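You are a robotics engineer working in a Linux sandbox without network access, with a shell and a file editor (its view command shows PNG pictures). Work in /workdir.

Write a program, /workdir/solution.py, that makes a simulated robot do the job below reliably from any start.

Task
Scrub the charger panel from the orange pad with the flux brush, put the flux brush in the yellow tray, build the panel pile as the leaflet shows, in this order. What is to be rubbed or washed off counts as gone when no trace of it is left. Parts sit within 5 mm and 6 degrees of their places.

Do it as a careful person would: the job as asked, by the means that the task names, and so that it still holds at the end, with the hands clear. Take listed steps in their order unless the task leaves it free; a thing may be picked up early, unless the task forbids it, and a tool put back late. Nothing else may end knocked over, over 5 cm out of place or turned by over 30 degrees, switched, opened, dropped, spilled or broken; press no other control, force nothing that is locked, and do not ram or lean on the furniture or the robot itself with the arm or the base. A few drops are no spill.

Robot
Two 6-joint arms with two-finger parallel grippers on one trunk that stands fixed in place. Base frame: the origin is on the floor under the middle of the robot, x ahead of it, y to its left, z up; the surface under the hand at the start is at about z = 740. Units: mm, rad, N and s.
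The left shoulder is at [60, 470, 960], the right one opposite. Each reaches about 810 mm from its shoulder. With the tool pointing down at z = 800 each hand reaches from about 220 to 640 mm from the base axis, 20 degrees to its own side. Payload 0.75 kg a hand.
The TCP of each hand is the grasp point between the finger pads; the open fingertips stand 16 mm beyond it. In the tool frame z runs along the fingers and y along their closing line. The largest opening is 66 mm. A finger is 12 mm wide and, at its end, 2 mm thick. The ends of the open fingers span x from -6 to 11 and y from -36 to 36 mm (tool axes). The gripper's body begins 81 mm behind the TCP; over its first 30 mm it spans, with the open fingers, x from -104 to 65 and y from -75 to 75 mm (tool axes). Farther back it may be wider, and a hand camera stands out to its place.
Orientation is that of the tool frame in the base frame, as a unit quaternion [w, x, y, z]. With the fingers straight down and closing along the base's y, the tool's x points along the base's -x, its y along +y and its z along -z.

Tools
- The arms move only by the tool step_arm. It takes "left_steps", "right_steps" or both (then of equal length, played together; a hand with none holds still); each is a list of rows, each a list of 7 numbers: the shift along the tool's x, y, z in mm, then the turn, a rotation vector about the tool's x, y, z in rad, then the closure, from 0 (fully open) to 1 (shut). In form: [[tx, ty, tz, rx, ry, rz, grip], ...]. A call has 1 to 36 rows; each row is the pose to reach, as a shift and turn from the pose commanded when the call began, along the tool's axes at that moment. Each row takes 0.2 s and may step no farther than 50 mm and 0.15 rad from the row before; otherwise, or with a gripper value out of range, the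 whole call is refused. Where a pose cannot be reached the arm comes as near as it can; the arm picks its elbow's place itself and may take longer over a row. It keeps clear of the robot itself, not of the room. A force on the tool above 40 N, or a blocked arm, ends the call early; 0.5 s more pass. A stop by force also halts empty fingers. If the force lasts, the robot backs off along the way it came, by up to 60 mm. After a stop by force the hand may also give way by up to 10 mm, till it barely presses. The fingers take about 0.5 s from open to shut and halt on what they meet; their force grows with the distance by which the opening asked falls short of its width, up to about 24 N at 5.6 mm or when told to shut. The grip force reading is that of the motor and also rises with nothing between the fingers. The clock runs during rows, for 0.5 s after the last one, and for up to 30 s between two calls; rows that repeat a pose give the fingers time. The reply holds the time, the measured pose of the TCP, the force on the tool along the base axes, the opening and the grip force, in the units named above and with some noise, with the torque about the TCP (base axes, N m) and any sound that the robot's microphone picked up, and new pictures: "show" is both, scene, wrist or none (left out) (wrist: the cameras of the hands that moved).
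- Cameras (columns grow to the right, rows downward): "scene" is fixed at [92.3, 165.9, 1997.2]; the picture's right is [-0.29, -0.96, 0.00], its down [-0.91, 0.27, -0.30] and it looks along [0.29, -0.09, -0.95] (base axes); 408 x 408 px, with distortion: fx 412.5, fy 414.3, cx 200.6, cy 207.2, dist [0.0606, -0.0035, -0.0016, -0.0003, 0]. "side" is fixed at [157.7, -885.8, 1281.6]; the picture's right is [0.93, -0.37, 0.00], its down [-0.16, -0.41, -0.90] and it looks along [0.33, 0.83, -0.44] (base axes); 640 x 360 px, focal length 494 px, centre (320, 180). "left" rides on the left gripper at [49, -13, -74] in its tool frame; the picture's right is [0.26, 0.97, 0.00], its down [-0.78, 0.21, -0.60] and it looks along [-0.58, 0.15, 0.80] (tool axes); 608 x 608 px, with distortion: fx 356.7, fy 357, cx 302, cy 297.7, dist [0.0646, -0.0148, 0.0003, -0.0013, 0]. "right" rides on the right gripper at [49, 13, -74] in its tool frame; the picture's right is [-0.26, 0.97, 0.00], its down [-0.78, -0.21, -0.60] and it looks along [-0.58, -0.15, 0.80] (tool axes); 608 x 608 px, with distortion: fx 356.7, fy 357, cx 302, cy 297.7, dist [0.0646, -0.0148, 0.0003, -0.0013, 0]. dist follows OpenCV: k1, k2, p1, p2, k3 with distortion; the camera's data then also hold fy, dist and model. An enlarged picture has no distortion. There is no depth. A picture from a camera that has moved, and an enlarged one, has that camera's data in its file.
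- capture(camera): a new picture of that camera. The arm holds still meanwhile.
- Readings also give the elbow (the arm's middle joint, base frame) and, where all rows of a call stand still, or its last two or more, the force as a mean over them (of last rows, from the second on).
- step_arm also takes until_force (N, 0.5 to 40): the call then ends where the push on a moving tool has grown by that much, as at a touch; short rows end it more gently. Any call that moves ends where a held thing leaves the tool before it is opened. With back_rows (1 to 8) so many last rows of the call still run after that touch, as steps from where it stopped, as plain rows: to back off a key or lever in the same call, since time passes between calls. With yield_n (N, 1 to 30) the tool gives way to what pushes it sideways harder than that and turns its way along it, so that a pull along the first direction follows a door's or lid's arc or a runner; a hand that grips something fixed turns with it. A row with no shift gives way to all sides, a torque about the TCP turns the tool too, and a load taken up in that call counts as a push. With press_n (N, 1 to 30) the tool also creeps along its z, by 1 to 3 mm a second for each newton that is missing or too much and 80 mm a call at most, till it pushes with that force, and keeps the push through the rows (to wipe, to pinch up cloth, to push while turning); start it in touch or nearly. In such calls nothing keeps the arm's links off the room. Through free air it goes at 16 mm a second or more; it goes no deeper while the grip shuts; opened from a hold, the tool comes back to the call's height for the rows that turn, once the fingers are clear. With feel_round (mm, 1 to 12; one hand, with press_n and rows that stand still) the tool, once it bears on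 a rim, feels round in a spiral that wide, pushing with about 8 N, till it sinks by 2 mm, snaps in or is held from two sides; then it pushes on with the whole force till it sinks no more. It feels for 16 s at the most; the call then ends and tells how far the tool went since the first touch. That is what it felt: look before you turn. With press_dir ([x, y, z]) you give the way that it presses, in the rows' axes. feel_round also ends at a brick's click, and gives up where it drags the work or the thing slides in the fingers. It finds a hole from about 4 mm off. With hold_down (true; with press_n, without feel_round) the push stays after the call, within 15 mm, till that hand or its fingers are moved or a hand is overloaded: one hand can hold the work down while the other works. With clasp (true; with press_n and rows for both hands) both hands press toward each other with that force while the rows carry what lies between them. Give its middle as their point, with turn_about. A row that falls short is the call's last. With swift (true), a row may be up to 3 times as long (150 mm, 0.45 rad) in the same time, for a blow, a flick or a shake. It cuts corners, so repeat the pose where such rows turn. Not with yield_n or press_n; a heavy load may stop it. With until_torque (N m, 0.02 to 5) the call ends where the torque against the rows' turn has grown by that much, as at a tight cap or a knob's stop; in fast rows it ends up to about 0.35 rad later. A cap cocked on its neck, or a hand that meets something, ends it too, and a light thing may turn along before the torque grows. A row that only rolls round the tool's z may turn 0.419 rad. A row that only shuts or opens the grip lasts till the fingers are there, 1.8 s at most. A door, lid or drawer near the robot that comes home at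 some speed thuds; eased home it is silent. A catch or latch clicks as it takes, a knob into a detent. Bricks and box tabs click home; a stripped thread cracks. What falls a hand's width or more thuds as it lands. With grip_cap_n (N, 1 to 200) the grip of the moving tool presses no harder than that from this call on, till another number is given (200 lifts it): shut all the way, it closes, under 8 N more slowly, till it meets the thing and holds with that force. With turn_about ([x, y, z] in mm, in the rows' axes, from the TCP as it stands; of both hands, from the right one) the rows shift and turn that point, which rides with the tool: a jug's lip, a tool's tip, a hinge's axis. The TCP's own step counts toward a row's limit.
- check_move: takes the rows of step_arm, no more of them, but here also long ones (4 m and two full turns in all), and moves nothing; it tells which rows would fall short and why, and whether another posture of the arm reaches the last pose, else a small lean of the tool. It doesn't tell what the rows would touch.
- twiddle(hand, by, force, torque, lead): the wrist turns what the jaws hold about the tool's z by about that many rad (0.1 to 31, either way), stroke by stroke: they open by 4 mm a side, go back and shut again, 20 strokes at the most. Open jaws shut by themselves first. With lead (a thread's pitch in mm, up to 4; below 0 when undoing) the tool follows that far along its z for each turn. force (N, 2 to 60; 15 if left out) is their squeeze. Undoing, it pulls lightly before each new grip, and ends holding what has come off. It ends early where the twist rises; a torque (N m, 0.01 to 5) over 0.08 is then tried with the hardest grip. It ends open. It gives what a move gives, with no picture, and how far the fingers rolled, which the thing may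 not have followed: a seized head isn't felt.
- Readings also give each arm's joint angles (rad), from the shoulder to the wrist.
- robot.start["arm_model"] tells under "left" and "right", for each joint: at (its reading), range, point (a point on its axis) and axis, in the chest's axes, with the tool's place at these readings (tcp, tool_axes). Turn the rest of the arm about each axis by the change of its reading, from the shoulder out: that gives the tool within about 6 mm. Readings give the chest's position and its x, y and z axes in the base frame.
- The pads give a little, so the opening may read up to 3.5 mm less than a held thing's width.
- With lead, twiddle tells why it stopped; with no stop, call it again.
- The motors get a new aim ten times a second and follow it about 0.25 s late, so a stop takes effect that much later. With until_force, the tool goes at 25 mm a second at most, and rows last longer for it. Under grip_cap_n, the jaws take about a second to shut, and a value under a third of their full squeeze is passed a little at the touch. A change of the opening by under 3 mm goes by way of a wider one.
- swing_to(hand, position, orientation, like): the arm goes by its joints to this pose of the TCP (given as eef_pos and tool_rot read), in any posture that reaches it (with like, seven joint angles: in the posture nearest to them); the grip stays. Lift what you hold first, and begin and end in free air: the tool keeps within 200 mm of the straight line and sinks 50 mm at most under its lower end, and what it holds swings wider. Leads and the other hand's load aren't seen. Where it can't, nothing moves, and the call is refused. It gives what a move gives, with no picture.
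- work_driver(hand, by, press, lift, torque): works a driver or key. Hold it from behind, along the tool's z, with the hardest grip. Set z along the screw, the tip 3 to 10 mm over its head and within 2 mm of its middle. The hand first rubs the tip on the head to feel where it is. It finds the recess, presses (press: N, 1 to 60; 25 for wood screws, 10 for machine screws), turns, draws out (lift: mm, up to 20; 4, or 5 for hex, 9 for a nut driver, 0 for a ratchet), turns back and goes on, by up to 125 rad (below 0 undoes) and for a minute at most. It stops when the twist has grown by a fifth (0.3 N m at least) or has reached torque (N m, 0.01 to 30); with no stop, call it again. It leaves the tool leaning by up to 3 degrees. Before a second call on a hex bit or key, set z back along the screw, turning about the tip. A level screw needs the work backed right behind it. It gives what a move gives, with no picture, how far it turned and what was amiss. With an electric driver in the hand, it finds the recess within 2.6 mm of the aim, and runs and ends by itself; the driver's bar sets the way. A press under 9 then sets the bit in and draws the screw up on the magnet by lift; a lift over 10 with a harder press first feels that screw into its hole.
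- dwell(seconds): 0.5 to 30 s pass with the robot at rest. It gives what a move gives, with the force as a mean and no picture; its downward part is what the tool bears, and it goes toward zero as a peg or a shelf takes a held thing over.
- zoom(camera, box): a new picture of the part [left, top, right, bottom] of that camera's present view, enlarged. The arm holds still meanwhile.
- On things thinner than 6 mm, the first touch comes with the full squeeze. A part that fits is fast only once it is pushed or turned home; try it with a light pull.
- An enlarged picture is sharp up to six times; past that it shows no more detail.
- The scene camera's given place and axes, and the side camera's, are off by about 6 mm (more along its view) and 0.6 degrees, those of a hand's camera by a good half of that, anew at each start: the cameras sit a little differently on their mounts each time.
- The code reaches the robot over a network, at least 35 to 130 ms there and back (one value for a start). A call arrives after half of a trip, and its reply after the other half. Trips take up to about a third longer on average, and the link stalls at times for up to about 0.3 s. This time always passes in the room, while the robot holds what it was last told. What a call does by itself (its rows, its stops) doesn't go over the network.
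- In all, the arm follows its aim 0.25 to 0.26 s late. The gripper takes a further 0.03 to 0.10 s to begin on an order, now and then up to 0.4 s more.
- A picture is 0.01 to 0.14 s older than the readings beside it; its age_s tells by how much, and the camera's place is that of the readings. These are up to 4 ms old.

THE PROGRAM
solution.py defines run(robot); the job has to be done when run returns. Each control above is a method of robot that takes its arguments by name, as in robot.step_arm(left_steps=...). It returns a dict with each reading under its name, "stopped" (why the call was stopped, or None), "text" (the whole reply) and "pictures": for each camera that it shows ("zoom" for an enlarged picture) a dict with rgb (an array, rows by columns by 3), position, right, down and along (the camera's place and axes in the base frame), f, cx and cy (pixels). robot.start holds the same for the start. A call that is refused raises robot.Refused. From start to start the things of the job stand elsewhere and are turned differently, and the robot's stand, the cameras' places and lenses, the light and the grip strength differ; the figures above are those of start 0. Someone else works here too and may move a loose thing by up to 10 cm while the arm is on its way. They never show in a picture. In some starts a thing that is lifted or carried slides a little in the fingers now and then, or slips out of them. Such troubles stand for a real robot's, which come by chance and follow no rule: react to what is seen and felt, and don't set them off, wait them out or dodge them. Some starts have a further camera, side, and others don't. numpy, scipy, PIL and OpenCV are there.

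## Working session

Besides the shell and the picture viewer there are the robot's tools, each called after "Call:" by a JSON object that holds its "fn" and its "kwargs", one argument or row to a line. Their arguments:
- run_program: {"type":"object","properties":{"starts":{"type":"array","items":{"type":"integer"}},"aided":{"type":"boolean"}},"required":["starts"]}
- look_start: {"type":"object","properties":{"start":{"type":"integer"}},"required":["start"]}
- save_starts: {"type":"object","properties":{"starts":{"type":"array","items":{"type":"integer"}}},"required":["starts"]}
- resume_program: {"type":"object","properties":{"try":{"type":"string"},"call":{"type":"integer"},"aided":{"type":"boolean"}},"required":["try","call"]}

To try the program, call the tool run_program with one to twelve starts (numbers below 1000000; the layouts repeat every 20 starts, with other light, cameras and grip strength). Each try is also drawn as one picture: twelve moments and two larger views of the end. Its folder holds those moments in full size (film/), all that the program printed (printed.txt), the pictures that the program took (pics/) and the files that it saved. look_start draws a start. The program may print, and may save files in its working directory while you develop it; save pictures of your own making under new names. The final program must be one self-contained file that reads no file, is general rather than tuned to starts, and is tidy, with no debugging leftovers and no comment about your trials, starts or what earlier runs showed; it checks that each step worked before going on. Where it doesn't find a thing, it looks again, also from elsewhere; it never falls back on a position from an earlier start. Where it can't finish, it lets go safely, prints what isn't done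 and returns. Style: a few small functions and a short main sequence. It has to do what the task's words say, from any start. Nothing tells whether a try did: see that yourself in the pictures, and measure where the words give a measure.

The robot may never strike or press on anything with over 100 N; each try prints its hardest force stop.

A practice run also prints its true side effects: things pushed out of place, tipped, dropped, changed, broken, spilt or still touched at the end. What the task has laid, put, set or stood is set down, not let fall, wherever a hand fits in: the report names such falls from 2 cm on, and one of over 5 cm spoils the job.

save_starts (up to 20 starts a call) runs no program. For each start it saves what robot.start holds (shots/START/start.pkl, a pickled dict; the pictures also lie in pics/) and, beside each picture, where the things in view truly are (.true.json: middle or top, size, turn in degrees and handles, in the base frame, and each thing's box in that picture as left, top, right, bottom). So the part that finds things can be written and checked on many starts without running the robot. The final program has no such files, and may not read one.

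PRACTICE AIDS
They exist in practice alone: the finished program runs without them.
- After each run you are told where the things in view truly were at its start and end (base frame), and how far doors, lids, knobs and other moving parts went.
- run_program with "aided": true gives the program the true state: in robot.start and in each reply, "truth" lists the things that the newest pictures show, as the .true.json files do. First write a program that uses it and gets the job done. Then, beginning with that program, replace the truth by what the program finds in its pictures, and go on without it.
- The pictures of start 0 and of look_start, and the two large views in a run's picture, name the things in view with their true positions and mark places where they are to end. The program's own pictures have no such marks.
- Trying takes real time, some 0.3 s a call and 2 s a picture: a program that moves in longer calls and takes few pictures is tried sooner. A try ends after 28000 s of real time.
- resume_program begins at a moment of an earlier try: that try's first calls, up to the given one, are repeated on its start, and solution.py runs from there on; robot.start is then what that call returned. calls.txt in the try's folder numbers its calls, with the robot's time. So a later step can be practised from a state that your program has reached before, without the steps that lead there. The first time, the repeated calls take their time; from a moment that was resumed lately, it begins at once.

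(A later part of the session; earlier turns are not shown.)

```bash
    for _, T in candidates(overview, group, centre, reach, yaws):
        taken = [thing.T for thing in cell.all(group[0][0])] + tried
        if T[0, 3] < 190 or any(np.linalg.norm((T @ group[0][1] - other)[:2, 3]) < 60 for other in taken):
            continue
        things = place(group, T)
        tried.append(things[0].T)
        view = confirm(cell, things)
        if view:
            cell.things += things
            found.append((things, view))
        if len(found) == count or len(tried) > count + 3:
            break
    return found


def survey(cell):
    """Find all the things, and from them the shelf and the wall cabinet."""
    sights = []
    for name, group, count in LAYOUT + [('rack', RACK, 1), ('leaflet', [('leaflet', LEANING)], 1)]:
        middle = np.mean([thing.T[:2, 3] for thing in cell.all('panel', 'carrier')] or [(480, 0)], axis=0)
        centre, reach, yaws = {'rack': (middle + [0, 370], 180, np.arange(-130, -49, 5) * DEG),
                               'leaflet': (middle + [200, -60], 200, np.arange(-110, -69, 5) * DEG)}.get(name, ((480, 0), 560, ALL_ROUND))
        for attempt in range(3):
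            overview = cell.overview() if attempt or not sights else overview
            found = discover(cell, overview, group, centre, reach, count, yaws)
            sights, count = sights + found, count - len(found)
            if not count:
                break
        else:
            raise Trouble(f'no {name} was found')
    left = cell.one('holder').T[1, 3] + 150
    cell.fixed += [((middle[0], left, 0), (2000, 2000, 2000)), ((middle[0] + 290, -2000, 1050), (2000, 2000, 2000))]
    return sights


def stow(arm):
    """Draw the arm straight back and up from wherever it starts, then turn it out of the picture."""
    folded = np.r_[arm.q[0], PARKED[1:3], arm.q[3], PARKED[4], arm.q[5]]
    high = np.r_[folded[0], -0.55, 1.75, folded[3], 1.9, folded[5]]
    way = [arm.q, high, np.r_[PARKED[0], high[1:3], 0, high[4], PARKED[5]], PARKED]
    arm.follow(np.vstack([joint_line(a, b, 15)[1:] for a, b in zip(way, way[1:])]))


def viewpoints(cell, arm, count):
    """Postures, as unlike each other as can be, from which the hand's camera sees a panel."""
    rng, blocks, options = np.random.default_rng(0), cell.blocks(arm), []
    panels = [panel for panel in cell.all('panel') if panel.T[2, 2] > 0]
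    for _ in range(1500):
        panel = panels[rng.integers(len(panels))]
        C = axes((0, 0, 0), (*rng.uniform(-0.7, 0.7, 2), -1), (0, 1, 0)) @ pose(turn=(0, 0, rng.uniform(-np.pi, np.pi)))
        q = inverse(arm.hand, pose(panel.T[:3, 3] - C[:3, 2] * rng.uniform(200, 260)) @ C @ inv(arm.mount))
        if q is not None and np.abs(q[[3, 5]]).max() < 2 and q[2] > 0.8 and arm.clearance(q, blocks)[0] > 55:
            options.append(q)
    if len(options) < count:
        raise Trouble(f'the {arm.hand} hand has no view of a panel')
    chosen = [min(options, key=lambda q: np.abs(q[3:] - [0, 1.3, 0.5]).sum())]
    while len(chosen) < count:
        chosen.append(max(options, key=lambda q: min(np.linalg.norm((q - c) * [2, 2, 1, 1, 1.5, 0.5]) for c in chosen)))
    return chosen[:1] + sorted(chosen[1:], key=lambda q: q[5])


def adjust(cell, panels, sightings):
    """Fit the errors of both arms and of all cameras, and the panels' places, to every sighting."""
    def unpack(x):
        return x[:6], (x[6:18], x[18:30]), [panel.T @ flat(*v, 0) for panel, v in zip(panels, x[30:].reshape(-1, 3))]

    def residuals(x):
        scene, errors, poses = unpack(x)
        out = [x / sigma]
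        for arm, joints, view, matches in sightings:
            C = arm.camera(joints, errors[cell.arms.index(arm)]) if arm else cell.scene_camera(scene)
            out.append(misses(replace(view, C=C), poses, matches).ravel())
        return np.concatenate(out)

    per_arm = np.r_[np.array([0.7, 0.7, 0.7, 3, 3, 3]) * DEG, spread(2.5, 0.3)]
    sigma = np.r_[spread((5, 5, 10), 0.5), per_arm, per_arm, np.tile([100, 100, 1], len(panels))]
    start = np.r_[cell.scene_error, cell.arms[0].errors, cell.arms[1].errors, np.zeros(3 * len(panels))]
    solved = least_squares(residuals, start, x_scale='jac', loss='soft_l1', max_nfev=10)
    before = cell.scene_camera(cell.scene_error)
    cell.scene_error, errors, poses = unpack(solved.x)
    for arm, found in zip(cell.arms, errors):
        arm.errors = found
    for thing in cell.but(panels):
        seen = cell.scene_camera(cell.scene_error) @ inv(before) @ thing.T
        eye, height = cell.scene_camera(cell.scene_error)[:3, 3], thing.T[2, 3]
        point = eye + (seen[:3, 3] - eye) * (height - eye[2]) / (seen[2, 3] - eye[2])
        thing.T = pose(point - thing.T[:3, 3]) @ thing.T
    for panel, T in zip(panels, poses):
        panel.T = T


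def calibrate(cell, sights):
    """Let each hand look at the panels from several sides, to learn where it truly is."""
    panels = [panel for panel in cell.all('panel') if panel.T[2, 2] > 0]
    sightings = []
    for things, view in sights:
        if things[0] in panels:
            matches = fit(view, things, upright(things[0]), spread(20, 2), reaches=(4, 3)).matches
            sightings.append((None, None, view, [matches[0] + panels.index(things[0])] + matches[1:]))
    for arm in cell.arms:
        seen = 0
        for q in viewpoints(cell, arm, 5):
            arm.travel(q)
            view = cell.hand_view(arm)
            centre = view.C[:3, 3] + view.C[:3, 2] * 230
            near = [panel for panel in panels if np.linalg.norm(panel.T[:3, 3] - centre) < 230]
            fits = [fit(view, panels, view.C, spread(15, 5), start=D, reaches=(12, 6, 3)) for _, D in
                    search(view, near, centre, 25 if seen else 60, np.array([0] if seen else [-4, 0, 4]) * DEG, 2.5)[:1 if seen else 3]]
            best = max(fits, key=lambda found: found.good, default=None)
            if best and best.holds(20):
                sightings.append((arm, arm.read_joints(), view, best.matches))
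                adjust(cell, panels, sightings)
                seen += 1
        arm.park()
        if seen < 3:
            raise Trouble(f'the {arm.hand} hand could not be calibrated')

E
cat > build.sh <<'E'
#!/bin/sh
# build.sh [extra.py]: join src/*.py (and an experiment) into solution.py
cd /workdir; cat src/[a-z]_*.py $1 > solution.py
E
chmod +x build.sh
cat > dev/debug.py <<'E'


import pickle, time, traceback
np.set_printoptions(precision=2, suppress=True, linewidth=170)
def truth_errors(cell, truth):
    names={'panel':'charger panel','carrier':'panel carrier','brush':'flux brush','tray':'yellow tray','pad':'orange pad','holder':'sheet holder','separator':'separator sheet','cover':'cardboard cover','leaflet':'leaflet'}
    out=[]
    for t in cell.things:
        c=[u for u in truth if u['name']==names[t.kind] and 'centre' in u]
        if c:
            u=min(c,key=lambda u:np.linalg.norm(u['centre'][:2]-t.T[:2,3]))
            out.append(f"{t.kind[:4]} {np.round(t.T[:2,3]-u['centre'][:2],1)} {(yaw_of(t.T)/DEG-u['yaw']+180)%360-180:.1f}")
    print('; '.join(out))
def save_state(cell,name='state.pkl'):
    pickle.dump(dict(things=[(t.kind,t.T) for t in cell.things],fixed=cell.fixed,scene=cell.scene,scene_error=cell.scene_error,
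        arms=[dict(errors=a.errors,mount=a.mount,sent=a.sent,lead=a.lead,heading=a.heading,opening=a.opening,in_hand=a.in_hand,held=cell.things.index(a.held) if a.held else None) for a in cell.arms],reply={k:v for k,v in cell.reply.items() if k!='pictures'}),open(name,'wb'))
def load_state(robot,path,moving=True):
    s=pickle.load(open(path,'rb'))
    robot.start.setdefault('pictures',{})
    for k in ('scene','left','right'): robot.start['pictures'].setdefault(k,s['scene'])
    cell=Cell(robot); cell.things=[Thing(*t) for t in s['things']]; cell.fixed=s['fixed']; cell.scene=s['scene']; cell.scene_error=s['scene_error']
    for a,d in zip(cell.arms,s['arms']):
        for k,v in d.items():
            if moving or k in('errors','mount'): setattr(a,k,v)
        if a.held is not None: a.held=cell.things[a.held]
    return cell
E
cat > dev/x1.py <<'E'
def run(robot):
    t0=time.time(); cell=Cell(robot)
    for arm in cell.arms: stow(arm)
    sights=survey(cell); print('survey',time.time()-t0,cell.reply['time']); truth_errors(cell,robot.start['truth'])
    calibrate(cell,sights); print('calib',time.time()-t0,cell.reply['time']); truth_errors(cell,robot.start['truth'])
    print(cell.scene_error/spread(1,1),[a.errors/np.r_[[DEG]*6,spread(1,1)] for a in cell.arms])
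    save_state(cell)
E
cat dev/debug.py dev/x1.py > /tmp/x.py; ./build.sh /tmp/x.py; python3 -c "import solution"; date
```

```text
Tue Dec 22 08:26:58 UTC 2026
```

Call:
{"fn": "run_program", "kwargs": {
  "starts": [0],
  "aided": true
}}

```text
start 0: the program crashed; ended at 31 s after 20 calls; force stops 0; side effects: none; picture: runs/007_start0/film.png
truly, at the start (base frame, mm): flux brush middle [371.0, -242.0, 747.0], turned 96.0 degrees; charger panel middle [389.0, 37.0, 754.0], turned 95.0 degrees; yellow tray top [585.0, -382.0, 744.0], turned -83.0 degrees; panel carrier middle [575.0, 34.0, 778.0], turned -89.0 degrees; charger panel middle [477.0, -185.0, 749.0], turned 85.0 degrees; charger panel middle [608.0, -192.0, 749.0], turned -86.0 degrees; separator sheet middle [588.0, 379.0, 838.0], turned -2.0 degrees; charger panel middle [375.0, 246.0, 749.0], turned 67.0 degrees; charger panel middle [509.0, 246.0, 749.0], turned -88.0 degrees; separator sheet middle [589.0, 419.0, 838.0], turned -2.0 degrees; charger panel middle [647.0, 261.0, 749.0], turned -106.0 degrees; cardboard cover middle [591.0, 462.0, 838.0], turned -2.0 degrees; orange pad middle [389.0, 37.0, 742.0], turned -87.0 degrees; yellow tray middle [585.0, -382.0, 750.0], turned -83.0 degrees
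truly, at the end (base frame, mm): flux brush middle [371.0, -242.0, 747.0], turned 96.0 degrees; charger panel middle [389.0, 37.0, 754.0], turned 95.0 degrees; yellow tray top [585.0, -382.0, 744.0], turned -83.0 degrees; panel carrier middle [575.0, 34.0, 778.0], turned -89.0 degrees; charger panel middle [477.0, -185.0, 749.0], turned 85.0 degrees; charger panel middle [608.0, -192.0, 749.0], turned -86.0 degrees; separator sheet middle [588.0, 379.0, 838.0], turned -2.0 degrees; charger panel middle [375.0, 246.0, 749.0], turned 67.0 degrees; charger panel middle [509.0, 246.0, 749.0], turned -88.0 degrees; separator sheet middle [589.0, 419.0, 838.0], turned -2.0 degrees; charger panel middle [647.0, 261.0, 749.0], turned -106.0 degrees; cardboard cover middle [591.0, 462.0, 838.0], turned -2.0 degrees
Traceback (most recent call last):
  File "solution.py", line 914, in run
    sights=survey(cell); print('survey',time.time()-t0,cell.reply['time']); truth_errors(cell,robot.start['truth'])
  File "solution.py", line 797, in survey
    raise Trouble(f'no {name} was found')
<run_path>.Trouble: no carrier was found
```

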